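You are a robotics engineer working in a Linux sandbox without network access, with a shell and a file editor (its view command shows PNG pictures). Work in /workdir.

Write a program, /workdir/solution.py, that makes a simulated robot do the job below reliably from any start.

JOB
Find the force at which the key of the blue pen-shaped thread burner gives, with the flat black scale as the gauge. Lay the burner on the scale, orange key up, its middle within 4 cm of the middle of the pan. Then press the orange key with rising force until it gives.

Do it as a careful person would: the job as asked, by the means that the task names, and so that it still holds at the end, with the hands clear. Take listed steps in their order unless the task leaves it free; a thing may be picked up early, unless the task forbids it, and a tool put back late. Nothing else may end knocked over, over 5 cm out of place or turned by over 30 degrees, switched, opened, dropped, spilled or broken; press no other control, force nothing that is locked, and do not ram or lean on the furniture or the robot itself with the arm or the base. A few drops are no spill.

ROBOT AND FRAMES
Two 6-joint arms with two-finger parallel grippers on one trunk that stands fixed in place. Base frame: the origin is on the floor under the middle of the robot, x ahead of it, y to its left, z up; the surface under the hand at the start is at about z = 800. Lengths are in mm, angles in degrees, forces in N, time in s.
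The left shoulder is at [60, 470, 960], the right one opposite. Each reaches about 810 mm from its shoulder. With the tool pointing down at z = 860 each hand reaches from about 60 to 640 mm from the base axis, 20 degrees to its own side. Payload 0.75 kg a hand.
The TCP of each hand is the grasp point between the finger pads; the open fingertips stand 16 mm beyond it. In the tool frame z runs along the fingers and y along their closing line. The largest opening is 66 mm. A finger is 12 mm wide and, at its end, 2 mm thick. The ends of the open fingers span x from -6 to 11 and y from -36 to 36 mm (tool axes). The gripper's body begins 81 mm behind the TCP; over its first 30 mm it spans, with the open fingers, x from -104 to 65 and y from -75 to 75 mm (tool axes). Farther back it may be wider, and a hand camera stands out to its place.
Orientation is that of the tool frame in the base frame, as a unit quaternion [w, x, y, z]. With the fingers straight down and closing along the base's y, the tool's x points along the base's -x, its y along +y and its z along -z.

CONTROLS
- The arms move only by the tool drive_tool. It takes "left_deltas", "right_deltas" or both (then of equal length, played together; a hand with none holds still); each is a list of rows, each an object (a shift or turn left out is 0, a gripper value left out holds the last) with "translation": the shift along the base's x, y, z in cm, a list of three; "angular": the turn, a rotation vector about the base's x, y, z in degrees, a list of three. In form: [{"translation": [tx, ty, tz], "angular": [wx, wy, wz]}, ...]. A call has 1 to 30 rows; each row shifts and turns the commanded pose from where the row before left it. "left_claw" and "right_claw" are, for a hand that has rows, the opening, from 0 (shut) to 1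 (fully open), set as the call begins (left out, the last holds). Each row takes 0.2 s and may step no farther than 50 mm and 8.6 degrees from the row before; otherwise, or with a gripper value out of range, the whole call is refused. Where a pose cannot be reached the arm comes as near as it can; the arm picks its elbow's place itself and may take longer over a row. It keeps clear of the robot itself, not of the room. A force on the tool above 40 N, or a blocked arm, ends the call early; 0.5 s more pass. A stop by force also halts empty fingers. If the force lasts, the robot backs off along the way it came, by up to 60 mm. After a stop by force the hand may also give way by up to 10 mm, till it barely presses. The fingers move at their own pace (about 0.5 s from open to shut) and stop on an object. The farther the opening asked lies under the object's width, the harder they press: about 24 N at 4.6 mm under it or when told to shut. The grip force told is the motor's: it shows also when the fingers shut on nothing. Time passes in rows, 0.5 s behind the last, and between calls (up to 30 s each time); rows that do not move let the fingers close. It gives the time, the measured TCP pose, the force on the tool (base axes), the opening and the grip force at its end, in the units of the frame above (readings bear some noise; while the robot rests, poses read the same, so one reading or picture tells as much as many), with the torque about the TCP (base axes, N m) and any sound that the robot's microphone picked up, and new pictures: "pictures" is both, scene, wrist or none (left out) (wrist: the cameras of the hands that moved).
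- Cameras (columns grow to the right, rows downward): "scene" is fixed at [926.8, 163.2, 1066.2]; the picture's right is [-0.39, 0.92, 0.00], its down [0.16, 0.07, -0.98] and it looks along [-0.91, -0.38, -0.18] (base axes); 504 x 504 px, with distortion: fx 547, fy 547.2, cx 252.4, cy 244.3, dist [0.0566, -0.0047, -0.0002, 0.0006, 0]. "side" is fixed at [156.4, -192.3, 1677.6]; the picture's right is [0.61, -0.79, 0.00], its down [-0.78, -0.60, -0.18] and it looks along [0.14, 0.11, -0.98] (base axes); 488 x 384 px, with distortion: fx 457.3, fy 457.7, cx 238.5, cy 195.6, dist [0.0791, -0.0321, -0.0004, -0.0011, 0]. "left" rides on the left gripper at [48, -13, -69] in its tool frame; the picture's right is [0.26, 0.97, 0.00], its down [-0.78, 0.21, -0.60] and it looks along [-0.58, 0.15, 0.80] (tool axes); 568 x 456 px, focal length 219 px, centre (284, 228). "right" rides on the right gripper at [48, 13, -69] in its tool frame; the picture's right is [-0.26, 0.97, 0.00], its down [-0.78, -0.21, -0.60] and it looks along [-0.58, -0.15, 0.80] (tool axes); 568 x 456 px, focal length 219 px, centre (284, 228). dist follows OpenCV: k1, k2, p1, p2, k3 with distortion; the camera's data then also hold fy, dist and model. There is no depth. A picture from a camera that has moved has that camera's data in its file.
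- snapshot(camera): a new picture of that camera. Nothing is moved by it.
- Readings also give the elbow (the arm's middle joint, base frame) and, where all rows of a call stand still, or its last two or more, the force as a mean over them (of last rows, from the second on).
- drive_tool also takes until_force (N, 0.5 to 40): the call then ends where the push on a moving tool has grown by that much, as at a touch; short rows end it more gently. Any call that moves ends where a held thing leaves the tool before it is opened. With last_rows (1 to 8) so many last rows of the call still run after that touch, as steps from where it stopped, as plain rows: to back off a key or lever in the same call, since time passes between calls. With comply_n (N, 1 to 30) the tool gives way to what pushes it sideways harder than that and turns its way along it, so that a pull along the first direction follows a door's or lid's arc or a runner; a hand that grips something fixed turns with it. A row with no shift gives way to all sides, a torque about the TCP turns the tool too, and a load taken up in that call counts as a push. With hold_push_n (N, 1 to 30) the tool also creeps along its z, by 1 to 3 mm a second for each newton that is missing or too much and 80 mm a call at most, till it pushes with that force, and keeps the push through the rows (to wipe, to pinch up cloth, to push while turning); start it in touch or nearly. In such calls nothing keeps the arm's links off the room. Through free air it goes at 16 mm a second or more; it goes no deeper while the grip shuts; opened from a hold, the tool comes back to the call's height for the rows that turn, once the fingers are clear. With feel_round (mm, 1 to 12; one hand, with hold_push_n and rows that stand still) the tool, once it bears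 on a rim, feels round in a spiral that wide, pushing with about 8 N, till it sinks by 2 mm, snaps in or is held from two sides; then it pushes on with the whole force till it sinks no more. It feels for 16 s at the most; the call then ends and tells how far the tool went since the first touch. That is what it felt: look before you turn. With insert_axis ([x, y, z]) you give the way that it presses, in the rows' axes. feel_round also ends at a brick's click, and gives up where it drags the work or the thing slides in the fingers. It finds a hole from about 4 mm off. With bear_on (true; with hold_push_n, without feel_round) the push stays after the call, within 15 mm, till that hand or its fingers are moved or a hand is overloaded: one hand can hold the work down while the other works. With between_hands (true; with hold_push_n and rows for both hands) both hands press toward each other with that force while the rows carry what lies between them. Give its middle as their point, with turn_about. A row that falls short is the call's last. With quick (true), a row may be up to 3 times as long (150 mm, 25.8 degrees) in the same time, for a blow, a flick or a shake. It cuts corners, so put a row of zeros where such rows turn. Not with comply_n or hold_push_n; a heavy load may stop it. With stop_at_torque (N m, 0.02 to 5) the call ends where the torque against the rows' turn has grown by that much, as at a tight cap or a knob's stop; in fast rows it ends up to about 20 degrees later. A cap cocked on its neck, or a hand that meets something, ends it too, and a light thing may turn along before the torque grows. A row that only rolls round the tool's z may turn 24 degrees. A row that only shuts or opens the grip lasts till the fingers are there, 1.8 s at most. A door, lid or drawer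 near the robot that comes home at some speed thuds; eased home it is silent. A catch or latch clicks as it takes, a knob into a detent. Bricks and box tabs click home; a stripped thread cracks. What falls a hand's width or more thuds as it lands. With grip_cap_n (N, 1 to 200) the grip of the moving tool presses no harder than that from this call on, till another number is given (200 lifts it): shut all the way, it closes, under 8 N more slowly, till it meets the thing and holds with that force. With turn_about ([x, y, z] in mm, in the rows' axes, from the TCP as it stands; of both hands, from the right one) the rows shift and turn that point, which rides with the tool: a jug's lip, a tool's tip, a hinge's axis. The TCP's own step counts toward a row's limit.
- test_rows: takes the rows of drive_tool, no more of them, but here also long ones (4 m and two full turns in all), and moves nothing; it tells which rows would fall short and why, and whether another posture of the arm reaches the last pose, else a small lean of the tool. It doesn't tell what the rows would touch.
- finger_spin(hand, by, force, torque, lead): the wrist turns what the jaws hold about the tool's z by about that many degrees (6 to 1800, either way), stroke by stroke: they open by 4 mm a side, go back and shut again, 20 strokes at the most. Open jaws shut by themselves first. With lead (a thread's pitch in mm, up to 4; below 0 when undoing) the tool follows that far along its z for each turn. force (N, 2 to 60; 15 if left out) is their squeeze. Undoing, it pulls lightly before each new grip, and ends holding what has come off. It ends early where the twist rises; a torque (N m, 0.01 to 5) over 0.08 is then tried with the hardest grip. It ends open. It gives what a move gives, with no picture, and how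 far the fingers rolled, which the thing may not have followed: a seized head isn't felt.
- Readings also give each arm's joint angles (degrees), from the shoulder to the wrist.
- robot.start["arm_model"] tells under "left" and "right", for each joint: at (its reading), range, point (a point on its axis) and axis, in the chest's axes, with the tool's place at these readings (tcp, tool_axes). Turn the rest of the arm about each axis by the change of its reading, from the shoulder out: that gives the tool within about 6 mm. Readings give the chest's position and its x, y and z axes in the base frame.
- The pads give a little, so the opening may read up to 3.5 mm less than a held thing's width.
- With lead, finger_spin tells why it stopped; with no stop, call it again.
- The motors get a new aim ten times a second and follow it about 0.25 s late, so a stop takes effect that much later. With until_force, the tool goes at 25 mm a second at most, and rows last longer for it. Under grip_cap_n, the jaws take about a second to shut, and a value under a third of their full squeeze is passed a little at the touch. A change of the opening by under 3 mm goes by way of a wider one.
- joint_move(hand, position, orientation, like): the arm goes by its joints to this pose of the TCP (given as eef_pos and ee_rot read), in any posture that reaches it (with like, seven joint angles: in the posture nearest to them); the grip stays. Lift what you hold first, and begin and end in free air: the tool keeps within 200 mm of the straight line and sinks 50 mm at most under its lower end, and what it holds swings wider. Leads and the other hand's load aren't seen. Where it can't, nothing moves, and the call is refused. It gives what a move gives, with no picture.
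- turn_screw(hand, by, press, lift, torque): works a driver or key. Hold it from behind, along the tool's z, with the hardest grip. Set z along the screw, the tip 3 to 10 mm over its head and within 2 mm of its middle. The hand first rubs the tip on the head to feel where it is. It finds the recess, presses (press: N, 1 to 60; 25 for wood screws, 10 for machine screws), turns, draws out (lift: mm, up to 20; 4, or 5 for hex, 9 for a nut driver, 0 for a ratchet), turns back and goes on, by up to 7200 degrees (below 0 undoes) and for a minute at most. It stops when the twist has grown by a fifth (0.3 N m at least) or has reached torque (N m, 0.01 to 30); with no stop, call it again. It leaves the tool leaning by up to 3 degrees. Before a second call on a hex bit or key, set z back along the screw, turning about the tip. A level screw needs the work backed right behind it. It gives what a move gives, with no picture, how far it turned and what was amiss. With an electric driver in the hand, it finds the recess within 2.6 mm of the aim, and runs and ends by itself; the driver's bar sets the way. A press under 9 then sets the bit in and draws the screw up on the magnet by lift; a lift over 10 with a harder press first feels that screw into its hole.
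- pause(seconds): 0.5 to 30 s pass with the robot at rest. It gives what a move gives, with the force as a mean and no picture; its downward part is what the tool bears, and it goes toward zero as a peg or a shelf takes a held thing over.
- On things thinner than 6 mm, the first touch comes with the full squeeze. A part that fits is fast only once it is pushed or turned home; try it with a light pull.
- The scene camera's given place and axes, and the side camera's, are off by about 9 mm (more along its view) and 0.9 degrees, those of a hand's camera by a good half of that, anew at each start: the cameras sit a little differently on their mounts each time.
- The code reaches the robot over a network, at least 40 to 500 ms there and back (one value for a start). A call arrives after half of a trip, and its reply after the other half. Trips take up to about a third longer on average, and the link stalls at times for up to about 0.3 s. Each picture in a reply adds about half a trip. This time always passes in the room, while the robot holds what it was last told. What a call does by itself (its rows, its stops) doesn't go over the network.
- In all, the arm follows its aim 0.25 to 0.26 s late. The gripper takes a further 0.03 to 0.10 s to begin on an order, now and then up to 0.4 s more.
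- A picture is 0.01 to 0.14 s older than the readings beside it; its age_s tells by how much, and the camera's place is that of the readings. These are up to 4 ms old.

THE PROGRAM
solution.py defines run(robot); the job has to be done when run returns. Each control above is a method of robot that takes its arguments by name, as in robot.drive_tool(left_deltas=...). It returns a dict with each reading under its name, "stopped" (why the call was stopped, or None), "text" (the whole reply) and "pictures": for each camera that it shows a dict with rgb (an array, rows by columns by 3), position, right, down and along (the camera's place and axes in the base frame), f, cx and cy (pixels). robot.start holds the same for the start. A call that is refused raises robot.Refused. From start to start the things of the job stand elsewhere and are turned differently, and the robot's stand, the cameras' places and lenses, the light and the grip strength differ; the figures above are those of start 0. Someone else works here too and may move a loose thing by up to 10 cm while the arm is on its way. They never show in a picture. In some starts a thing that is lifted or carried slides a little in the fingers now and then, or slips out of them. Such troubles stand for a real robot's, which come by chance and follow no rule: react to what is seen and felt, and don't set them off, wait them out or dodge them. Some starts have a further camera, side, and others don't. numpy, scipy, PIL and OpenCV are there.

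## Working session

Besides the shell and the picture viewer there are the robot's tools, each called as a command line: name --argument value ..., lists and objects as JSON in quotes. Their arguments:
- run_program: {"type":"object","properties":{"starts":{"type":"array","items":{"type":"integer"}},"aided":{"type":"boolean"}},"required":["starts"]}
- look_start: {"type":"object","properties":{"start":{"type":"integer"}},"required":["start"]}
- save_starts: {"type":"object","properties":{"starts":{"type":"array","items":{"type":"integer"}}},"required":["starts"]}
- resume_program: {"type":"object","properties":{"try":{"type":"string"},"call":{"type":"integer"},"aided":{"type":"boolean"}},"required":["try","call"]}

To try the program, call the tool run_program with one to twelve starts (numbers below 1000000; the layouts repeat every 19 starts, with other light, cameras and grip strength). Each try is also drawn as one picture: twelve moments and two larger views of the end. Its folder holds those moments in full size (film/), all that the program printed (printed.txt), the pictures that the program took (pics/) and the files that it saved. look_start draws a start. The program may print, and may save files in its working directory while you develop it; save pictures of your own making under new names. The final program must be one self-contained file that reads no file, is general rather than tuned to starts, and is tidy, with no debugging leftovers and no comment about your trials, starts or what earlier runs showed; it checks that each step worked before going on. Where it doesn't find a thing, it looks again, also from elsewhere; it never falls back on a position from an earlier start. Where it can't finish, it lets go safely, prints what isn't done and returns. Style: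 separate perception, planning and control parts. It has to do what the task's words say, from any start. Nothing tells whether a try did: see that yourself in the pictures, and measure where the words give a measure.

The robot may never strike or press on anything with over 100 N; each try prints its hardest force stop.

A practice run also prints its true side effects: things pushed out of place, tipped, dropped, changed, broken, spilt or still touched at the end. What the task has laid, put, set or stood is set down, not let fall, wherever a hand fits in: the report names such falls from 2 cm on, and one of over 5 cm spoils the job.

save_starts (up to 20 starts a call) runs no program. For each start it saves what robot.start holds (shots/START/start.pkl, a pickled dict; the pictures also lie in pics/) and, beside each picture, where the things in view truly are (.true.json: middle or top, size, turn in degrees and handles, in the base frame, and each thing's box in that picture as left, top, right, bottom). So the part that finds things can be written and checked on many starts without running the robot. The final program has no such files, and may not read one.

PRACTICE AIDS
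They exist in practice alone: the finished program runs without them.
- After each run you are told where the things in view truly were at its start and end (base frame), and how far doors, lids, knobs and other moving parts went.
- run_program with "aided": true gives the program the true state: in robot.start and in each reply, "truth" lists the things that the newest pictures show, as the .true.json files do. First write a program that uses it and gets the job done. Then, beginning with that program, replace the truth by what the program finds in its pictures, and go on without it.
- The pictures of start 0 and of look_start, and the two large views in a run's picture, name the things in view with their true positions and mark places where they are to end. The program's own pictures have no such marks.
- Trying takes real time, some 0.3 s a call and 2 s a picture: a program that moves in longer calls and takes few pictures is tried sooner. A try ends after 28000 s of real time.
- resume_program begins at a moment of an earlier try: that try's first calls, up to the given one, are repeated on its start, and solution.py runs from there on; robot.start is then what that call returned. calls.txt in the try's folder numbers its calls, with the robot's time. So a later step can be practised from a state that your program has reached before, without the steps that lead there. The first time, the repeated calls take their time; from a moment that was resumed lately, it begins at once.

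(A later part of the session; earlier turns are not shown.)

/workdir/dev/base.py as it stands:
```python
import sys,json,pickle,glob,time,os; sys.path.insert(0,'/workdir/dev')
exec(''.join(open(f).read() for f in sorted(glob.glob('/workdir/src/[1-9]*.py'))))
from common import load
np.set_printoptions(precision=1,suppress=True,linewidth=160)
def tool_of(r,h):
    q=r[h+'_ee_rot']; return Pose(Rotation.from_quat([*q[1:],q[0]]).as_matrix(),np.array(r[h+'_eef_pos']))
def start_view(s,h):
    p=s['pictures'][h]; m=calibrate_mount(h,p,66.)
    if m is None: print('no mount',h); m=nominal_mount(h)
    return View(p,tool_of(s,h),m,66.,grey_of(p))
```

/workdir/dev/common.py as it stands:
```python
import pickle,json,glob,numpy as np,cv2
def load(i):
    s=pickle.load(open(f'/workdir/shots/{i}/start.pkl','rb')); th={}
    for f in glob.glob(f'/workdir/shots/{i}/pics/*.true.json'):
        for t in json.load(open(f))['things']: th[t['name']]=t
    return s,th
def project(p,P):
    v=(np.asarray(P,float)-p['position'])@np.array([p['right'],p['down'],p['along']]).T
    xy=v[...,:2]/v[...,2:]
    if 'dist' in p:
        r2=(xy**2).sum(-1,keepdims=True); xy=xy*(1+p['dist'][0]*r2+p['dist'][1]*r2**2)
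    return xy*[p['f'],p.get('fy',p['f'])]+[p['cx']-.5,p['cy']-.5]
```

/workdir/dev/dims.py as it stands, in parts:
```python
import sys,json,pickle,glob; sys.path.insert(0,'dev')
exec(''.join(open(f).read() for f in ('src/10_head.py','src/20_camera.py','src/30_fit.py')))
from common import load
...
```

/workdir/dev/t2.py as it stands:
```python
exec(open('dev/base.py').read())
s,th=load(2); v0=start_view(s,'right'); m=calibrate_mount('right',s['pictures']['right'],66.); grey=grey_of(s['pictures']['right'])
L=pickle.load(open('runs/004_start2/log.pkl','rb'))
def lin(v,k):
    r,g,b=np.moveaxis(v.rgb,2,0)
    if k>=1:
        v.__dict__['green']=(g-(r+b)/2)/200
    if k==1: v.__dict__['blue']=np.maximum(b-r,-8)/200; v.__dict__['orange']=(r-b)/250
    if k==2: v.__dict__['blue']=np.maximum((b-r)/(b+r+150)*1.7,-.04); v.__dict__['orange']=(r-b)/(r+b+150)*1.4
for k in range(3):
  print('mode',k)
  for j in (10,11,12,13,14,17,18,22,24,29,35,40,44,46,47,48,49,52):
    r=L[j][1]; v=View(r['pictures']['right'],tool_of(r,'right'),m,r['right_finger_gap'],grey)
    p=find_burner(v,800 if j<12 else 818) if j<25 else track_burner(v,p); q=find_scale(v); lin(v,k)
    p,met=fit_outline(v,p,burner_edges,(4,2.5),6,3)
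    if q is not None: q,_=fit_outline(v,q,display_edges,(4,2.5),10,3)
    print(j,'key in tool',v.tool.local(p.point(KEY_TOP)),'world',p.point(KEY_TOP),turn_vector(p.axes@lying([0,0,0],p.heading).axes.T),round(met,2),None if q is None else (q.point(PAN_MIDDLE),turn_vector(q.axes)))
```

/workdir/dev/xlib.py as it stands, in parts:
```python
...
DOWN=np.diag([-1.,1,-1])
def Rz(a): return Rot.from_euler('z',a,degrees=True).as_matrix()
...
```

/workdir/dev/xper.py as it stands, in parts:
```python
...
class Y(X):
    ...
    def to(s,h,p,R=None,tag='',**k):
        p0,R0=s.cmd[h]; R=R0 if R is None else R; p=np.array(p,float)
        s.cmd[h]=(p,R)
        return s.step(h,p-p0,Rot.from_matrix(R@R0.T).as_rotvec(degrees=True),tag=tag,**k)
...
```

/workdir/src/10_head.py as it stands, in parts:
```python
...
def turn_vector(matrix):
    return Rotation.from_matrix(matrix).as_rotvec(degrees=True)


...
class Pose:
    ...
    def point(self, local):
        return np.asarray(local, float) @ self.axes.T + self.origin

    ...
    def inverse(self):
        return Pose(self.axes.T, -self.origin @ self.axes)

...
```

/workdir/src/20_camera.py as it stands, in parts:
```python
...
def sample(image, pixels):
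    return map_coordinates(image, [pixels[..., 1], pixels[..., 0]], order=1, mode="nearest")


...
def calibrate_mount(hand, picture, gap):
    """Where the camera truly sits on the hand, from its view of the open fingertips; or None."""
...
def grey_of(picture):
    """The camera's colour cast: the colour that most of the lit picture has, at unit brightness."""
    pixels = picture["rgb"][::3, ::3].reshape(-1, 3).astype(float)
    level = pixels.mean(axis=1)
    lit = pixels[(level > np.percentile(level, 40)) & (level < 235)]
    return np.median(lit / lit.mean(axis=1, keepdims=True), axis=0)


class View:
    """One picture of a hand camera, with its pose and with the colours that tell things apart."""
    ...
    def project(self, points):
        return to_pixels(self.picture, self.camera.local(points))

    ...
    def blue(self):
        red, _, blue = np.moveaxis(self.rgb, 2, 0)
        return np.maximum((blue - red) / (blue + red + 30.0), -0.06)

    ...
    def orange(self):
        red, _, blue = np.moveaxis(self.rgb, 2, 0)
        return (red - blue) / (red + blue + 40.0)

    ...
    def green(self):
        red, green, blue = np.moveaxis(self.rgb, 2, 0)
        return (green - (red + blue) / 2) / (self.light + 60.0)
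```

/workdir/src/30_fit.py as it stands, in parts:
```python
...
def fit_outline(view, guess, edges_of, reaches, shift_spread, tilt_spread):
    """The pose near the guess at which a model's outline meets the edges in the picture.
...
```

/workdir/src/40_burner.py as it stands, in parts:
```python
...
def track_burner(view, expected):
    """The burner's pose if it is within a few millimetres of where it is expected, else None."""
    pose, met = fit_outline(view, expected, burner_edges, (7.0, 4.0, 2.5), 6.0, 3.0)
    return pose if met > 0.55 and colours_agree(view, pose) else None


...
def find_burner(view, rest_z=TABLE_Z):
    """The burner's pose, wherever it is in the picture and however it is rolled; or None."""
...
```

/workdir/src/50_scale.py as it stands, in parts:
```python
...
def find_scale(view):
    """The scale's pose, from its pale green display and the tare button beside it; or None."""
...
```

```bash
cd /workdir; python3 - <<'E'
s=open('dev/t2.py').read()
s=s.replace("p=find_burner(v,800 if j<12 else 818) if j<25 else track_burner(v,p);","p=find_burner(v,800 if j<12 else 818) if j in(10,22,24) else fit_outline(v,v.tool@rel if j<20 else p,burner_edges,(7,4),6,3)[0];")
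s=s.replace("    if q is not None: q,_","    rel=v.tool.inverse()@p\n    if q is not None: q,_").replace("(10,11,12,13,14,17,18,22,24,29,35,40,44,46,47,48,49,52)","(10,11,12,13,14,17,22,24,29,40,46,47,48,49,52)")
open('dev/t2.py','w').write(s)
E
python3 dev/t2.py | sed 's/array//g'
```

```text
mode 0
10 key in tool [32.9 -1.1 -1.3] world [ 243.8 -348.5  819.7] [ 1.  -3.4  0. ] 0.93 None
11 key in tool [31.   0.2 -2.9] world [ 243.6 -347.9  820.3] [ 2.  -3.3  0.1] 0.9 None
12 key in tool [31.   0.1 -2.7] world [ 237.4 -350.9  858.3] [ 1.3 -2.1  0. ] 0.97 None
13 key in tool [30.9  0.1 -3. ] world [364.4 -26.3 865.2] [-4.1 -1.6  0.1] 0.95 (([369.9, -26. , 812.4]), ([ 1.2, -1.2, -1.9]))
14 key in tool [30.9  0.1 -3. ] world [368.  -21.8 847. ] [-3.6 -2.   0.1] 0.9 None
17 key in tool [30.5  0.1 -3.5] world [368.  -21.9 839.5] [-2.2 -1.5  0. ] 0.92 None
22 key in tool [ 6.6  1.8 28.3] world [369.3 -20.7 838.2] [ 2.4 -3.2 -0.1] 0.94 None
24 key in tool [ 1.5 -0.9 28.3] world [369.1 -20.3 837.8] [ 2.4 -3.  -0.1] 0.95 None
29 key in tool [ 1.8 -1.6 23.6] world [368.5 -20.5 838. ] [ 2.4 -3.8 -0.1] 0.97 None
40 key in tool [ 2.3 -2.3 14.8] world [368.7 -19.2 841.4] [-2.6 -7.6  0.2] 0.97 None
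46 key in tool [ 0.9 -4.3 11. ] world [367.5 -19.7 842.3] [ -2.  -13.2   0.2] 0.95 None
47 key in tool [ 0.7 -5.  10.6] world [366.7 -20.1 841.3] [ -0.9 -15.5   0.1] 0.95 None
48 key in tool [ 0.2 -5.  10.3] world [367.  -20.6 840.9] [  0.7 -14.8  -0.1] 0.95 None
49 key in tool [ 0.1 -4.9  9.8] world [367.2 -20.7 840.9] [  0.7 -14.1  -0.1] 0.95 None
52 key in tool [ 4.6  1.3 42.1] world [368.1 -21.7 838.4] [ 1.4 -2.6 -0. ] 0.96 None
mode 1
10 key in tool [32.9 -1.1 -1.4] world [ 243.7 -348.5  819.8] [ 1.4 -3.6  0.1] 0.85 None
11 key in tool [31.1  0.2 -2.8] world [ 243.6 -347.9  820.2] [ 1.9 -3.5  0.1] 0.94 None
12 key in tool [31.1  0.1 -2.7] world [ 237.3 -351.   858.2] [ 1.3 -2.3  0. ] 0.94 None
13 key in tool [31.   0.1 -2.7] world [364.4 -26.3 865. ] [-4.3 -1.4  0.1] 0.97 (([368.1, -26.2, 814.7]), ([ 1.2, -3.4, -2. ]))
14 key in tool [30.9  0.1 -2.7] world [368.  -21.7 846.8] [-3.9 -1.8  0.1] 0.94 None
17 key in tool [30.6  0.1 -3.4] world [368.  -21.8 839.3] [-2.4 -1.5  0. ] 0.93 None
22 key in tool [ 6.4  1.7 29.1] world [369.3 -21.  837.4] [ 2.1 -3.  -0.1] 1.0 None
24 key in tool [ 1.2 -1.  29.3] world [369.  -20.7 836.8] [ 2.  -2.8 -0.1] 0.99 None
29 key in tool [ 1.4 -1.7 24.3] world [368.4 -20.9 837.4] [ 2.1 -5.  -0.1] 0.95 None
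40 key in tool [ 1.3 -2.6 17.2] world [368.4 -20.4 839.1] [-0.2 -6.8  0. ] 0.96 None
46 key in tool [ 0.4 -3.7 13. ] world [368.1 -20.2 840.3] [-1.7 -8.5  0.1] 0.94 None
47 key in tool [ 0.9 -3.6 12.1] world [368.  -19.9 839.8] [-3.5 -8.2  0.3] 0.92 None
48 key in tool [ 0.7 -3.7 11.8] world [368.2 -20.1 839.4] [-2.5 -8.2  0.2] 0.93 None
49 key in tool [ 1.  -3.6 11. ] world [368.6 -19.7 839.8] [-4.  -7.5  0.3] 0.93 None
52 key in tool [ 3.8  1.1 44.4] world [367.8 -22.7 836.2] [ 4.  -2.8 -0.1] 0.97 None
mode 2
10 key in tool [32.9 -1.1 -1.5] world [ 243.8 -348.5  819.8] [ 1.4 -3.4  0. ] 0.89 None
11 key in tool [31.1  0.1 -2.9] world [ 243.6 -347.9  820.3] [ 2.1 -3.4  0.1] 0.93 None
12 key in tool [31.   0.1 -2.7] world [ 237.4 -350.9  858.3] [ 1.3 -2.2  0. ] 0.95 None
13 key in tool [30.9  0.1 -2.9] world [364.4 -26.3 865.2] [-4.1 -1.5  0.1] 0.96 (([368.1, -26.2, 814.7]), ([ 1.2, -3.4, -2. ]))
14 key in tool [30.9  0.1 -2.9] world [368.  -21.8 846.9] [-3.7 -1.9  0.1] 0.94 None
17 key in tool [30.5  0.1 -3.4] world [368.1 -21.9 839.4] [-2.3 -1.5  0. ] 0.94 None
22 key in tool [ 6.5  1.8 28.7] world [369.3 -20.9 837.8] [ 2.2 -3.  -0.1] 1.0 None
24 key in tool [ 1.4 -0.9 28.7] world [369.1 -20.4 837.4] [ 2.2 -3.  -0.1] 0.99 None
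29 key in tool [ 1.5 -1.7 24.1] world [368.4 -20.8 837.6] [ 2.8 -4.1 -0.1] 0.98 None
40 key in tool [ 1.6 -2.6 16.5] world [368.4 -20.  839.7] [-0.3 -7.4  0. ] 0.99 None
46 key in tool [ 0.4 -4.1 12.5] world [367.6 -20.3 840.8] [ -0.6 -10.8   0.1] 0.97 None
47 key in tool [ 0.3 -4.5 12.1] world [367.2 -20.5 839.8] [ -0.4 -11.8   0. ] 0.95 None
48 key in tool [ 0.3 -4.4 11. ] world [367.5 -20.4 840.3] [ -0.4 -11.8   0. ] 0.97 None
49 key in tool [ 0.3 -4.5 10.6] world [367.7 -20.4 840.1] [ -0.9 -11.1   0.1] 0.95 None
52 key in tool [ 4.3  1.2 42.9] world [368.  -22.1 837.6] [ 2.2 -2.6 -0. ] 0.98 None
```

```bash
cd /workdir; python3 - <<'E'
s=open('src/20_camera.py').read()
s=s.replace("return np.maximum((blue - red) / (blue + red + 30.0), -0.06)","return np.maximum(1.7 * (blue - red) / (blue + red + 150.0), -0.04)")
s=s.replace("return (red - blue) / (red + blue + 40.0)","return 1.4 * (red - blue) / (red + blue + 150.0)")
s=s.replace("return (green - (red + blue) / 2) / (self.light + 60.0)","return (green - (red + blue) / 2) / 200.0")
open('src/20_camera.py','w').write(s)
E
cat > dev/t3.py <<'E'
exec(open('dev/base.py').read())
def flat(v,q,k=4):
    x,y=np.meshgrid(np.arange(-34,34,1/k),np.arange(-15,15,1/k))
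    return sample(v.picture['rgb'].mean(2),v.project(q.point(np.stack([-y,-x,0*x],-1))))
s,th=load(2); m=calibrate_mount('right',s['pictures']['right'],66.); grey=grey_of(s['pictures']['right'])
L=pickle.load(open('runs/004_start2/log.pkl','rb')); T=[]; q=None
for j in (13,14,17,18,19,20,21,22,24,29,46,47,48,49,50,51,52):
    r=L[j][1]
    if 'right' not in r['pictures']: continue
    v=View(r['pictures']['right'],tool_of(r,'right'),m,r['right_finger_gap'],grey)
    q0=q=find_scale(v) if q is None else q
    q,met=fit_outline(v,q,display_edges,(9,5,2.5),6,2); print(j,q.point(PAN_MIDDLE),turn_vector(q.axes),round(met,2))
    T.append(flat(v,q)); q=q0
for i,h in ((1,'left'),(2,'left'),(3,'left'),(9,'left'),(11,'left')):
    s,th=load(i); v=start_view(s,h); q=find_scale(v); T.append(flat(v,q)); print(q.point(PAN_MIDDLE)-th['tea scale pan']['top'])
T=T[:21]
cv2.imwrite('pics/g.png',np.vstack([np.hstack(T[i:i+7]) for i in (0,7,14)]))
E
python3 dev/t3.py; find / -iname "*.ttf" -o -iname "*.otf" 2>/dev/null | grep -v proc | head -20
```

```text
13 [368.  -26.2 814.7] [ 1.2 -3.4 -2. ] 1.0
14 [366.8 -27.9 814.1] [ 1.4 -3.5 -2. ] 1.0
17 [367.1 -27.1 816.1] [ 1.3 -3.8 -1.7] 1.0
18 [367.2 -27.1 816.4] [ 1.1 -4.  -1.7] 1.0
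19 [366.9 -26.7 816. ] [ 1.2 -3.8 -1.5] 1.0
20 [367.4 -26.6 815.9] [ 1.2 -3.8 -1.4] 1.0
22 [368.1 -26.3 813.3] [ 1.5 -3.2 -2.1] 1.0
24 [368.4 -25.6 814. ] [ 1.4 -3.5 -2. ] 1.0
29 [367.4 -25.8 813.1] [ 1.5 -3.3 -2. ] 1.0
46 [367.  -26.  813.5] [ 1.4 -3.3 -1.8] 1.0
47 [366.7 -26.2 813.1] [ 1.4 -3.4 -1.8] 1.0
48 [367.2 -26.2 813.6] [ 1.4 -3.5 -1.8] 1.0
49 [367.2 -26.5 813.8] [ 1.6 -3.4 -1.9] 1.0
50 [366.5 -26.  813.5] [ 1.4 -3.3 -1.7] 1.0
51 [366.5 -26.  813.4] [ 1.3 -3.2 -1.7] 1.0
52 [368.8 -25.1 813. ] [ 1.2 -3.1 -2. ] 1.0
[-4.9  2.2 -2.1]
[-6.7 -1.4  0.1]
[ 2.  11.7 -3.2]
[-2.8 -4.   2.4]
[ 4.  25.  -7.2]
```

View /workdir/pics/g.png

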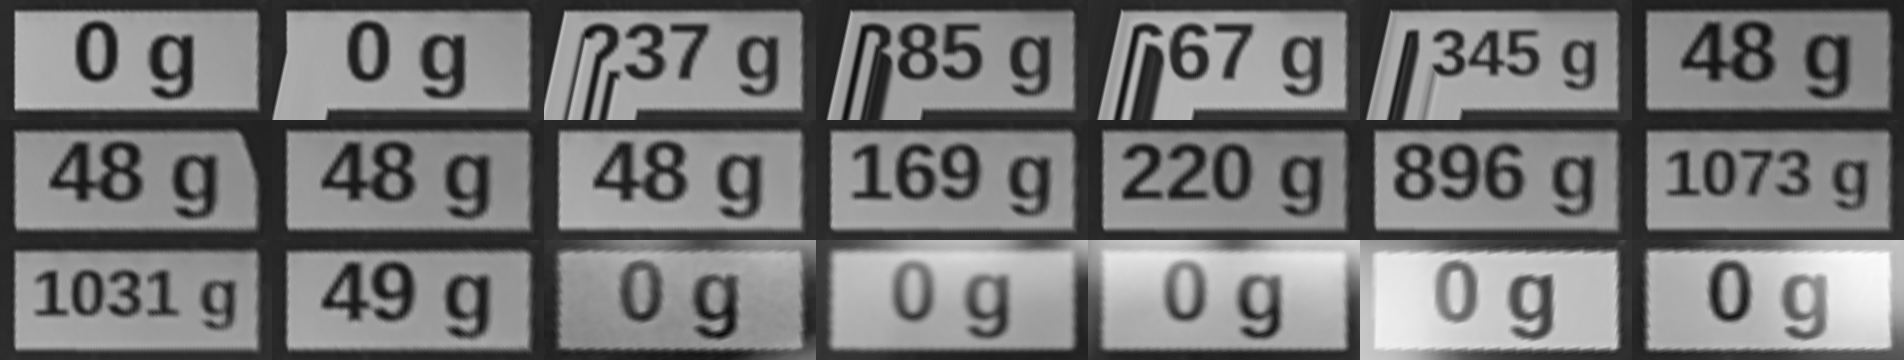

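```bash
cd /workdir; cat > dev/e4.py <<'E'
def run(robot):
    x=Y(robot)
    for h,o,s in (('right','left',-1),('left','right',1)):
        x.to(o,[300,-s*380,1000],DOWN,'park')
        sh=np.array([60,s*470.,0]); u=Rz(-s*58)[:,0]; R=Rz(s*95)@DOWN
        x.to(h,sh+u*450+[0,0,900],R)
        for r in (540,560,575,590):
            x.to(h,sh+u*r+[0,0,900],tag='r%d'%r)
            x.to(h,sh+u*r+[0,0,875],tag='  dn'); x.to(h,sh+u*r+[0,0,910],tag='  up')
        x.to(h,sh+u*500+[0,0,900],tag='in')
        t=robot.test_rows(**{h+'_deltas':[{'translation':list(u*5)}]*3}); print({k:v for k,v in t.items() if k!='pictures'})
        t=robot.test_rows(**{h+'_deltas':[{'translation':list(u*1)}]*3}); print({k:v for k,v in t.items() if k!='pictures'})
        x.to(h,sh+u*640+[0,0,900],tag='beyond'); x.to(h,sh+u*500+[0,0,900],tag='in')
        x.to(h,[300,s*380,1000],DOWN,'park')
E
cat dev/xlib.py dev/xper.py dev/e4.py > solution.py
```

```text
(no output)
```

run_program --starts '[11]'

```text
start 11: the program ran to its end; ended at 52 s after 40 calls; force stops 0; side effects: none; picture: runs/006_start11/film.png
truly, at the start (base frame, mm): thread burner middle [326.0, -191.0, 809.0], turned 155.0 degrees; tea scale pan top [418.0, 23.0, 818.0], turned -90.0 degrees; thread burner key middle [312.0, -185.0, 821.0], slid to -0.0 (shut 0.0, open 2.0); tea scale middle [400.0, 23.0, 809.0], turned -90.0 degrees; tea scale tare button middle [314.0, -32.0, 819.0], slid to -0.0 (shut 0.0, open 2.0); pencil middle [480.0, -217.0, 804.0], turned -90.0 degrees; first tassel lock tip middle [585.0, -61.0, 841.0], turned to 1.1 degrees (shut -80.0, open 80.0); filigree pendant middle [592.0, -426.0, 801.0], turned -52.0 degrees; second tassel lock tip middle [587.0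, -69.0, 843.0], turned to 0.1 degrees (shut -80.0, open 80.0); third tassel lock tip middle [586.0, -76.0, 842.0], turned to 0.1 degrees (shut -80.0, open 80.0); fourth tassel lock tip middle [589.0, -84.0, 842.0], turned to 0.0 degrees (shut -80.0, open 80.0); fifth tassel lock tip middle [588.0, -91.0, 840.0], turned to 0.0 degrees (shut -80.0, open 80.0); first tassel lock middle [619.0, -73.0, 857.0], turned to -0.1 degrees (shut -80.0, open 80.0); second tassel lock middle [619.0, -78.0, 858.0], turned to -0.1 degrees (shut -80.0, open 80.0); third tassel lock middle [618.0, -82.0, 858.0], turned to -0.1 degrees (shut -80.0, open 80.0); fourth tassel lock middle [618.0, -87.0, 858.0], turned to -0.1 degrees (shut -80.0, open 80.0)
truly, at the end (base frame, mm): thread burner middle [326.0, -191.0, 809.0], turned 155.0 degrees; tea scale pan top [418.0, 23.0, 818.0], turned -90.0 degrees; thread burner key middle [312.0, -185.0, 821.0], slid to -0.0 (shut 0.0, open 2.0); pencil middle [480.0, -217.0, 804.0], turned -90.0 degrees; craft drawer middle [467.0, -400.0, 694.0], slid to 0.0 (shut 0.0, open 320.0); tea drawer middle [468.0, 400.0, 694.0], slid to 0.0 (shut 0.0, open 320.0); filigree pendant middle [592.0, -426.0, 801.0], turned -52.0 degrees; tea cloth middle [613.0, 382.0, 803.0], its own corners [[535.0, 471.0, 804.0], [529.0, 304.0, 803.0], [687.0, 296.0, 803.0], [692.0, 463.0, 803.0]], 100% lying open; yellow paper sheet middle [635.0, -420.0, 800.0], its own corners [[530.0, -272.0, 801.0], [530.0, -569.0, 800.0], [740.0, -569.0, 800.0], [740.0, -272.0, 800.0]], 100% lying open; burgundy satin cord middle [642.0, -428.0, 802.0]; tea spoon middle [610.0, 530.0, 807.0], turned -4.0 degrees; tea scale tare button middle [314.0, -32.0, 819.0], slid to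 -0.0 (shut 0.0, open 2.0)
truly, parts that move: thread burner key slides from 0 (shut) to 2 (open) mm: -0 at the start, -0 to -0 on the way, -0 at the end; tea scale tare button slides from 0 (shut) to 2 (open) mm: -0 at the start, -0 to -0 on the way, -0 at the end; first tassel lock tip turns from -80 (shut) to 80 (open) degrees: 1.1 at the start, 1.1 to 1.1 on the way, 1.1 at the end; second tassel lock tip turns from -80 (shut) to 80 (open) degrees: 0.1 at the start, 0.1 to 0.1 on the way, 0.1 at the end; third tassel lock tip turns from -80 (shut) to 80 (open) degrees: 0.1 at the start, 0.1 to 0.1 on the way, 0.1 at the end; fourth tassel lock tip turns from -80 (shut) to 80 (open) degrees: 0 at the start, 0 to 0 on the way, 0 at the end; fifth tassel lock tip turns from -80 (shut) to 80 (open) degrees: 0 at the start, 0 to 0 on the way, 0 at the end; first tassel lock turns from -80 (shut) to 80 (open) degrees: -0.1 at the start, -0.1 to -0.1 on the way, -0.1 at the end
e []
20  d=[  -1.5 -291.6 -100. ] left t 31.5 p [298.2  94.  907.4] r [ 0.9 -0.9 94.7] F [-7.7, 12.8, -1.2] gap 66.1 0.1 None []
21 r540 d=[ 47.7 -76.3   0. ] left t 32.9 p [343.8  15.6 904.8] r [ 0.9 -1.  94.8] F [-10.6, 17.5, -1.9] gap 66.1 0.0 None []
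22   dn d=[  0.   0. -25.] left t 33.7 p [345.8  13.5 883.2] r [ 0.5 -0.9 94.8] F [0.6, -2.2, 5.6] gap 66.1 0.0 None []
23   up d=[ 0.  0. 35.] left t 34.8 p [344.4  15.2 900.8] r [ 2.4 -1.4 94.8] F [-5.0, 7.5, -5.5] gap 66.1 0.1 None []
24 r560 d=[ 10.6 -17.  -10. ] left t 35.6 p [355.2  -2.6 904.5] r [ 1.  -1.  94.8] F [-13.7, 19.9, -3.1] gap 66.1 0.1 None []
25   dn d=[  0.   0. -25.] left t 36.5 p [356.7  -4.8 883. ] r [ 0.6 -0.9 94.8] F [2.2, -2.8, 5.0] gap 66.1 0.0 None []
26   up d=[ 0.  0. 35.] left t 37.6 p [355.6  -3.1 903.8] r [ 1.9 -1.4 94.8] F [-8.3, 12.1, -4.6] gap 66.1 0.2 None []
27 r575 d=[  7.9 -12.7 -10. ] left t 38.4 p [364.3 -16.4 904.1] r [ 1.  -1.  94.8] F [-14.6, 24.1, -4.1] gap 66.1 0.1 None []
28   dn d=[  0.   0. -25.] left t 39.2 p [364.3 -16.1 882.3] r [ 0.6 -0.9 94.8] F [2.2, -3.9, 4.2] gap 66.1 0.0 None []
29   up d=[ 0.  0. 35.] left t 40.3 p [363.7 -15.7 909.2] r [ 1.4 -1.2 94.8] F [-13.7, 19.7, -4.4] gap 66.1 0.1 None []
30 r590 d=[  7.9 -12.7 -10. ] left t 41.1 p [368.6 -23.1 902.6] r [ 1.9 -1.4 94.8] F [-6.0, 7.5, 0.6] gap 66.1 0.0 None []
31   dn d=[  0.   0. -25.] left t 42.0 p [367.7 -21.2 864.8] r [ 2.6 -1.4 94.8] F [14.9, -24.8, -0.6] gap 66.1 0.1 None []
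32   up d=[ 0.  0. 35.] left t 43.0 p [367.3 -21.2 908.5] r [ 2.1 -1.4 94.8] F [-4.4, 7.2, 0.2] gap 66.1 0.0 None []
33 in d=[-47.7  76.3 -10. ] left t 44.5 p [322.5  52.8 896.7] r [ 1.9 -1.3 94.8] F [7.3, -13.6, -2.1] gap 66.1 0.2 None []
{'stopped': None, 'text': 'left hand would fall short: row 2, 3 (row 2: the arm is stretched; short by 8.0 mm and 0.0 degrees; no clear posture reaches the last pose from here)', 'left hand would fall short': 'row 2, 3 (row 2: the arm is stretched; short by 8.0 mm and 0.0 degrees; no clear posture reaches the last pose from here)'}
{'stopped': None, 'text': 'every row is in reach', 'every row is in reach': ''}
34 beyond d=[  74.2 -118.7    0. ] left t 46.5 p [368.2 -24.2 898.2] r [ 2.2 -1.3 94.7] F [-0.6, -0.3, 1.5] gap 66.1 0.1 None []
35 in d=[-74.2 118.7   0. ] left t 48.5 p [295.5  97.9 894. ] r [ 3.1 -1.7 94.8] F [8.7, -13.7, -2.1] gap 66.1 0.1 None []
36 park d=[-25. 334. 100.] left t 52.0 p [ 270.9  425.7 1008.8] r [-0.2  0.8  0.1] F [9.1, -2.5, -0.6] gap 66.1 0.1 None []
```

```bash
cd /workdir; sed 's/ d=\[[^]]*\]//; s/gap [0-9. ]*//' runs/006_start11/printed.txt | cut -c1-330 | head -30
```

```text
1 park left t 3.2 p [ 301.6  377.5 1005.7] r [ 0.   0.5 -0.1] F [9.6, -5.5, 1.7] None []
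2  right t 6.7 p [298.  -94.3 901.9] r [ -1.4  -0.5 -94.9] F [-7.9, -13.9, -0.4] None []
3 r540 right t 8.2 p [346.  -15.8 899. ] r [ -1.3  -0.6 -94.9] F [-12.6, -21.4, -3.5] None []
4   dn right t 9.0 p [348.3 -12.  880.1] r [ -0.8  -0.4 -94.9] F [4.1, 4.9, 4.9] None []
5   up right t 10.0 p [345.3 -16.8 892. ] r [ -3.1  -1.  -95. ] F [-4.4, -7.3, -6.7] None []
6 r560 right t 10.9 p [356.2   1.1 899.8] r [ -1.4  -0.6 -95.1] F [-16.1, -24.4, -3.6] None []
7   dn right t 11.7 p [357.9   4.2 879.9] r [ -0.8  -0.4 -94.9] F [3.1, 5.0, 6.1] None []
8   up right t 12.8 p [355.5   0.1 896.1] r [ -2.7  -0.9 -95. ] F [-9.3, -13.9, -5.4] None []
9 r575 right t 13.6 p [364.1  14.  897.6] r [ -1.4  -0.5 -95.1] F [-15.9, -26.3, -4.2] None []
10   dn right t 14.5 p [365.6  16.5 878.9] r [ -0.8  -0.4 -95.1] F [3.1, 7.1, 5.6] None []
11   up right t 15.5 p [364.9  15.2 908.1] r [ -1.3  -0.5 -95.1] F [-17.2, -27.7, -4.5] None []
12 r590 right t 16.4 p [371.   24.9 899. ] r [ -1.4  -0.5 -95.1] F [-8.4, -13.2, -0.5] None []
13   dn right t 17.3 p [368.7  21.5 853.2] r [ -3.6  -1.2 -95. ] F [19.3, 29.6, -0.9] None []
14   up right t 18.3 p [369.9  23.5 909.6] r [ -1.3  -0.5 -95.1] F [-7.0, -10.8, 0.5] None []
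15 in right t 19.9 p [322.9 -52.2 887.7] r [ -3.1  -1.  -94.9] F [11.2, 19.5, -1.0] None []
{'stopped': None, 'text': 'right hand would fall short: row 2, 3 (row 2: the arm is stretched; short by 8.0 mm and 0.0 degrees; no clear posture reaches the last pose from here)', 'right hand would fall short': 'row 2, 3 (row 2: the arm is stretched; short by 8.0 mm and 0.0 degrees; no clear posture reaches the last pose from he
{'stopped': None, 'text': 'every row is in reach', 'every row is in reach': ''}
16 beyond right t 21.8 p [371.5  24.6 899.8] r [ -1.4  -0.5 -94.9] F [-9.7, -12.2, -0.1] None []
17 in right t 23.7 p [297.7 -92.1 892.3] r [ -2.8  -0.9 -95. ] F [10.6, 14.6, -1.8] None []
18 park right t 27.2 p [ 274.  -422.6 1003.5] r [-0.2  0.5  0. ] F [9.5, 2.1, 0.9] None []
19 park right t 28.0 p [ 273.3 -423.6 1003.5] r [-0.1  0.7  0. ] F [8.4, 2.9, -0.3] None []
20  left t 31.5 p [298.2  94.  907.4] r [ 0.9 -0.9 94.7] F [-7.7, 12.8, -1.2] None []
21 r540 left t 32.9 p [343.8  15.6 904.8] r [ 0.9 -1.  94.8] F [-10.6, 17.5, -1.9] None []
22   dn left t 33.7 p [345.8  13.5 883.2] r [ 0.5 -0.9 94.8] F [0.6, -2.2, 5.6] None []
23   up left t 34.8 p [344.4  15.2 900.8] r [ 2.4 -1.4 94.8] F [-5.0, 7.5, -5.5] None []
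24 r560 left t 35.6 p [355.2  -2.6 904.5] r [ 1.  -1.  94.8] F [-13.7, 19.9, -3.1] None []
25   dn left t 36.5 p [356.7  -4.8 883. ] r [ 0.6 -0.9 94.8] F [2.2, -2.8, 5.0] None []
26   up left t 37.6 p [355.6  -3.1 903.8] r [ 1.9 -1.4 94.8] F [-8.3, 12.1, -4.6] None []
27 r575 left t 38.4 p [364.3 -16.4 904.1] r [ 1.  -1.  94.8] F [-14.6, 24.1, -4.1] None []
28   dn left t 39.2 p [364.3 -16.1 882.3] r [ 0.6 -0.9 94.8] F [2.2, -3.9, 4.2] None []
```

```bash
cd /workdir; ls -la . src dev runs; cat src/10_head.py src/20_camera.py
```

```text
.:
total 44
drwxr-xr-x  8 agent agent 4096 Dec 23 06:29 .
drwxr-xr-x 22 root  root  4096 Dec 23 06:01 ..
drwxr-xr-x  2 agent agent 4096 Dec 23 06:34 dev
-rw-r--r--  1 agent agent  705 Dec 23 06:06 mont.py
drwxr-xr-x  2 agent agent 4096 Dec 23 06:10 pics
drwxr-xr-x  7 agent agent 4096 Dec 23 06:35 runs
drwxr-xr-x 21 agent agent 4096 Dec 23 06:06 shots
-rw-r--r--  1 agent agent 4076 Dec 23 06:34 solution.py
drwxr-xr-x  2 agent agent 4096 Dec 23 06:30 src
drwxr-xr-x  3 agent agent 4096 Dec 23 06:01 start0
-rw-r--r--  1 agent agent  720 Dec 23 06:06 summ.py

dev:
total 92
drwxr-xr-x 2 agent agent 4096 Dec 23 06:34 .
drwxr-xr-x 8 agent agent 4096 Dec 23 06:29 ..
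-rw-r--r-- 1 agent agent 1121 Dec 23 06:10 a1.py
-rw-r--r-- 1 agent agent  408 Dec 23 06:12 a2.py
-rw-r--r-- 1 agent agent  956 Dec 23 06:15 a3.py
-rw-r--r-- 1 agent agent 1259 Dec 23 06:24 a4.py
-rw-r--r-- 1 agent agent  543 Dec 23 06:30 base.py
-rw-r--r-- 1 agent agent  571 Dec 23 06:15 common.py
-rw-r--r-- 1 agent agent 4276 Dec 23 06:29 dims.py
-rw-r--r-- 1 agent agent  872 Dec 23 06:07 e1.py
-rw-r--r-- 1 agent agent 2061 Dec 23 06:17 e2.py
-rw-r--r-- 1 agent agent  892 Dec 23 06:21 e3.py
-rw-r--r-- 1 agent agent  837 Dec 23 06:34 e4.py
-rw-r--r-- 1 agent agent 3437 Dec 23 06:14 fing.pkl
-rw-r--r-- 1 agent agent 4613 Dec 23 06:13 fing.py
-rw-r--r-- 1 agent agent  762 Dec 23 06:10 grid.py
-rw-r--r-- 1 agent agent  841 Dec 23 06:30 t1.py
-rw-r--r-- 1 agent agent 1230 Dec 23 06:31 t2.py
-rw-r--r-- 1 agent agent 1060 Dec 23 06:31 t3.py
-rw-r--r-- 1 agent agent 1698 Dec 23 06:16 xlib.py
-rw-r--r-- 1 agent agent 1541 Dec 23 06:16 xper.py

runs:
total 28
drwxr-xr-x 7 agent agent 4096 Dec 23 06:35 .
drwxr-xr-x 8 agent agent 4096 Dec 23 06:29 ..
drwxr-xr-x 4 agent agent 4096 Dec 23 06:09 002_start0
drwxr-xr-x 4 agent agent 4096 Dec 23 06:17 003_start2
drwxr-xr-x 4 agent agent 4096 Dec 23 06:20 004_start2
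drwxr-xr-x 4 agent agent 4096 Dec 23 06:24 005_start3
drwxr-xr-x 4 agent agent 4096 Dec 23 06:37 006_start11

src:
total 40
drwxr-xr-x 2 agent agent 4096 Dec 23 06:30 .
drwxr-xr-x 8 agent agent 4096 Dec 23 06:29 ..
-rw-r--r-- 1 agent agent 2930 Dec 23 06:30 10_head.py
-rw-r--r-- 1 agent agent 7092 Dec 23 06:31 20_camera.py
-rw-r--r-- 1 agent agent 4921 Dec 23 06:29 30_fit.py
-rw-r--r-- 1 agent agent 4790 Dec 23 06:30 40_burner.py
-rw-r--r-- 1 agent agent 2355 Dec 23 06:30 50_scale.py
"""Finds the force at which the thread burner's key gives, with the scale as the gauge.

The burner is laid on the middle of the pan. Its key is then pressed with shut fingertips in
small steps, while the same hand's camera reads the display, until the key clicks.

Lengths are in mm, angles in degrees, and places are in the base frame unless said otherwise.
"""
import base64
import itertools
from dataclasses import dataclass
from functools import cached_property

import cv2
import numpy as np
from scipy.ndimage import gaussian_filter, map_coordinates
from scipy.optimize import least_squares
from scipy.spatial.transform import Rotation

HANDS = ("left", "right")
UP = np.array([0.0, 0.0, 1.0])
TABLE_Z = 800.0

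# Fingers, in the tool frame.
TIP_MIDDLE = np.array([3.7, 0.0, 16.0])
FULL_GAP = 66.0

# The burner: origin at its middle, x toward its nose, z through its key.
BURNER_HALF = 9.05
BURNER_REAR, BURNER_FRONT, BURNER_END = -69.5, 28.7, 69.5
KEY_TOP = np.array([14.7, 0.0, 12.7])
GRIP_X = -14.0

# The scale: origin at the middle of its display, x toward the pan, y to the reader's left.
SCALE_HEIGHT = 18.0
DISPLAY_HALF = np.array([12.4, 30.5])
PAN_MIDDLE = np.array([104.0, 0.0, 0.0])
TARE_BUTTON = np.array([0.0, -55.0, 2.0])
SCALE_SPAN = np.array([[-24.0, -85.0], [196.0, 85.0]])


class GiveUp(Exception):
    """The job cannot be finished; the text says why."""


# ======================================================================================
# Geometry
# ======================================================================================

def turn(vector):
    """Rotation matrix of a rotation vector in degrees."""
    return Rotation.from_rotvec(vector, degrees=True).as_matrix()


def turn_vector(matrix):
    return Rotation.from_matrix(matrix).as_rotvec(degrees=True)


def wrap(angle):
    return (angle + 180.0) % 360.0 - 180.0


def bearing(vector):
    return float(np.degrees(np.arctan2(vector[1], vector[0])))


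def flat_distance(a, b):
    return float(np.hypot(a[0] - b[0], a[1] - b[1]))


@dataclass
class Pose:
    """A frame: its axes as the columns of a matrix, and its origin."""
    axes: np.ndarray
    origin: np.ndarray

    def point(self, local):
        return np.asarray(local, float) @ self.axes.T + self.origin

    def local(self, point):
        return (np.asarray(point, float) - self.origin) @ self.axes

    def __matmul__(self, other):
        return Pose(self.axes @ other.axes, self.point(other.origin))

    def inverse(self):
        return Pose(self.axes.T, -self.origin @ self.axes)

    @property
    def heading(self):
        return bearing(self.axes[:, 0])

    @property
    def roll(self):
        """Turn about the own x axis, away from z up."""
        return float(np.degrees(np.arctan2(self.axes[2, 1], self.axes[2, 2])))


def lying(origin, heading, roll=0.0):
    return Pose(turn(UP * heading) @ turn([roll, 0, 0]), np.array(origin, float))


# ======================================================================================
# Perception: the hand cameras
# ======================================================================================

def nominal_mount(hand):
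    """A hand camera's nominal pose in the tool frame (axes: right, down, along)."""
    side = 1.0 if hand == "left" else -1.0
    rows = [[0.256 * side, 0.967, 0.0], [-0.776, 0.206 * side, -0.596], [-0.577, 0.153 * side, 0.803]]
    return Pose(Rotation.from_matrix(np.transpose(rows)).as_matrix(), np.array([47.7, -12.5 * side, -70.0]))


def to_pixels(picture, in_camera):
    centre = np.array([picture["cx"], picture["cy"]]) - 0.5
    return in_camera[..., :2] / np.maximum(in_camera[..., 2:], 1.0) * picture["f"] + centre


def sample(image, pixels):
    return map_coordinates(image, [pixels[..., 1], pixels[..., 0]], order=1, mode="nearest")


def find_edges(image, pixels, normals, reach):
    """Along each normal, the place where the image falls most steeply, and by how much per pixel."""
    steps = np.arange(-reach, reach + 0.01, 0.25)
    line = pixels[:, None] + steps[None, :, None] * normals[:, None]
    fall = sample(image, line - 0.75 * normals[:, None]) - sample(image, line + 0.75 * normals[:, None])
    best = np.argmax(fall * (1.0 - 0.3 * (steps / reach) ** 2), axis=1)
    return pixels + steps[best, None] * normals, fall[np.arange(len(best)), best] / 1.5


def finger_ridges(gap, side, back):
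    """A finger's ridges near-outer, near-inner, far-inner and far-outer, `back` behind its tip."""
    outer, inner = gap / 2 + 0.3 + 0.44 * back, gap / 2 - 0.15 + 0.095 * back
    near, far = 8.7 + 0.2 * back, -1.3 - 0.35 * back
    return np.array([[near, side * outer, 16.0 - back], [near, side * inner, 16.0 - back],
                     [far, side * inner, 15.0 - back], [far, side * outer, 15.0 - back]])


def finger_outline(gap):
    """Points on the outline of the open fingertips, and the direction of the outline at each."""
    points, directions = [], []
    for side in (-1, 1):
        tip, root = finger_ridges(gap, side, 0.0), finger_ridges(gap, side, 22.0)
        for start, end, shares in ((root[0], tip[0], np.linspace(0.0, 0.92, 14)),
                                   (tip[0], tip[2], np.linspace(0.25, 0.75, 6)),
                                   (tip[2], root[2], np.linspace(0.08, 1.0, 14))):
            points.append(start + shares[:, None] * (end - start))
            directions.append(np.tile(side * (end - start) / np.linalg.norm(end - start), (len(shares), 1)))
    return np.vstack(points), np.vstack(directions)


def calibrate_mount(hand, picture, gap):
    """Where the camera truly sits on the hand, from its view of the open fingertips; or None."""
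    nominal = nominal_mount(hand)
    points, directions = finger_outline(gap)
    darkness = -np.log(gaussian_filter(picture["rgb"].mean(axis=2), 0.8) + 8.0)

    def mount_of(error):
        return nominal @ Pose(turn(error[3:]), error[:3])

    def outline(mount):
        pixels = to_pixels(picture, mount.local(points))
        along = to_pixels(picture, mount.local(points + directions)) - pixels
        normals = np.column_stack([-along[:, 1], along[:, 0]])
        return pixels, normals / np.linalg.norm(normals, axis=1, keepdims=True)

    _, normals = outline(nominal)
    across = np.arange(-13.0, 13.1, 1.25)
    shifts = np.array(list(itertools.product(across, across, np.arange(-24.0, 24.1, 3.0))))
    pixels = to_pixels(picture, nominal.local(points)[None] - shifts[:, None])
    contrast = sample(darkness, pixels - 3.0 * normals) - sample(darkness, pixels + 3.0 * normals)
    error = np.r_[shifts[np.argmax(np.clip(contrast, -0.3, 0.4).mean(axis=1))], 0.0, 0.0, 0.0]
    spread = np.array([4.0, 4.0, 8.0, 0.4, 0.4, 0.4])
    for reach in (5.0, 3.0, 2.0):
        pixels, normals = outline(mount_of(error))
        edges, fall = find_edges(-np.exp(-darkness), pixels, normals, reach)
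        weight = np.clip(fall / 5.0, 0.0, 1.0)

        def misses(trial):
            return ((to_pixels(picture, mount_of(trial).local(points)) - edges) * normals).sum(axis=1)

        error = least_squares(lambda trial: np.r_[weight * misses(trial) / 0.3, trial / spread],
                              error, loss="soft_l1").x
    agree = ((np.abs(misses(error)) < 1.0) & (fall > 1.5)).reshape(2, -1).mean(axis=1)
    return mount_of(error) if agree.min() > 0.6 else None


def grey_of(picture):
    """The camera's colour cast: the colour that most of the lit picture has, at unit brightness."""
    pixels = picture["rgb"][::3, ::3].reshape(-1, 3).astype(float)
    level = pixels.mean(axis=1)
    lit = pixels[(level > np.percentile(level, 40)) & (level < 235)]
    return np.median(lit / lit.mean(axis=1, keepdims=True), axis=0)


class View:
    """One picture of a hand camera, with its pose and with the colours that tell things apart."""

    def __init__(self, picture, tool, mount, gap, grey):
        self.picture, self.tool, self.gap = picture, tool, gap
        self.camera = tool @ mount
        self.rgb = cv2.GaussianBlur((picture["rgb"] / grey).astype(np.float32), (0, 0), 0.7)

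    def project(self, points):
        return to_pixels(self.picture, self.camera.local(points))

    def on_level(self, pixels, z):
        """Where the rays through these pixels meet the level z."""
        centre = np.array([self.picture["cx"], self.picture["cy"]]) - 0.5
        flat = (np.asarray(pixels, float) - centre) / self.picture["f"]
        rays = np.concatenate([flat, np.ones_like(flat[..., :1])], axis=-1) @ self.camera.axes.T
        return self.camera.origin + rays * (z - self.camera.origin[2]) / np.minimum(rays[..., 2:], -1e-3)

    def shows(self, pixels):
        """Which pixels lie in the picture and are not hidden by a finger."""
        rows, columns = self.fingers.shape
        inside = np.all((pixels > 2) & (pixels < [columns - 3, rows - 3]), axis=-1)
        return inside & (sample(self.fingers, pixels) < 0.5)

    @cached_property
    def fingers(self):
        mask = np.zeros(self.rgb.shape[:2], np.uint8)
        for side in (-1, 1):
            corners = np.vstack([finger_ridges(self.gap, side, back) for back in (0.0, 62.0)])
            outline = cv2.convexHull(np.round(self.project(self.tool.point(corners))).astype(np.int32))
            cv2.fillConvexPoly(mask, outline, 1)
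        return cv2.dilate(mask, np.ones((7, 7), np.uint8)).astype(np.float32)

    @cached_property
    def light(self):
        return self.rgb.mean(axis=2)

    @cached_property
    def blue(self):
        red, _, blue = np.moveaxis(self.rgb, 2, 0)
        return np.maximum(1.7 * (blue - red) / (blue + red + 150.0), -0.04)

    @cached_property
    def orange(self):
        red, _, blue = np.moveaxis(self.rgb, 2, 0)
        return 1.4 * (red - blue) / (red + blue + 150.0)

    @cached_property
    def white(self):
        return self.rgb.min(axis=2) / 255.0

    @cached_property
    def green(self):
        red, green, blue = np.moveaxis(self.rgb, 2, 0)
        return (green - (red + blue) / 2) / 200.0
```

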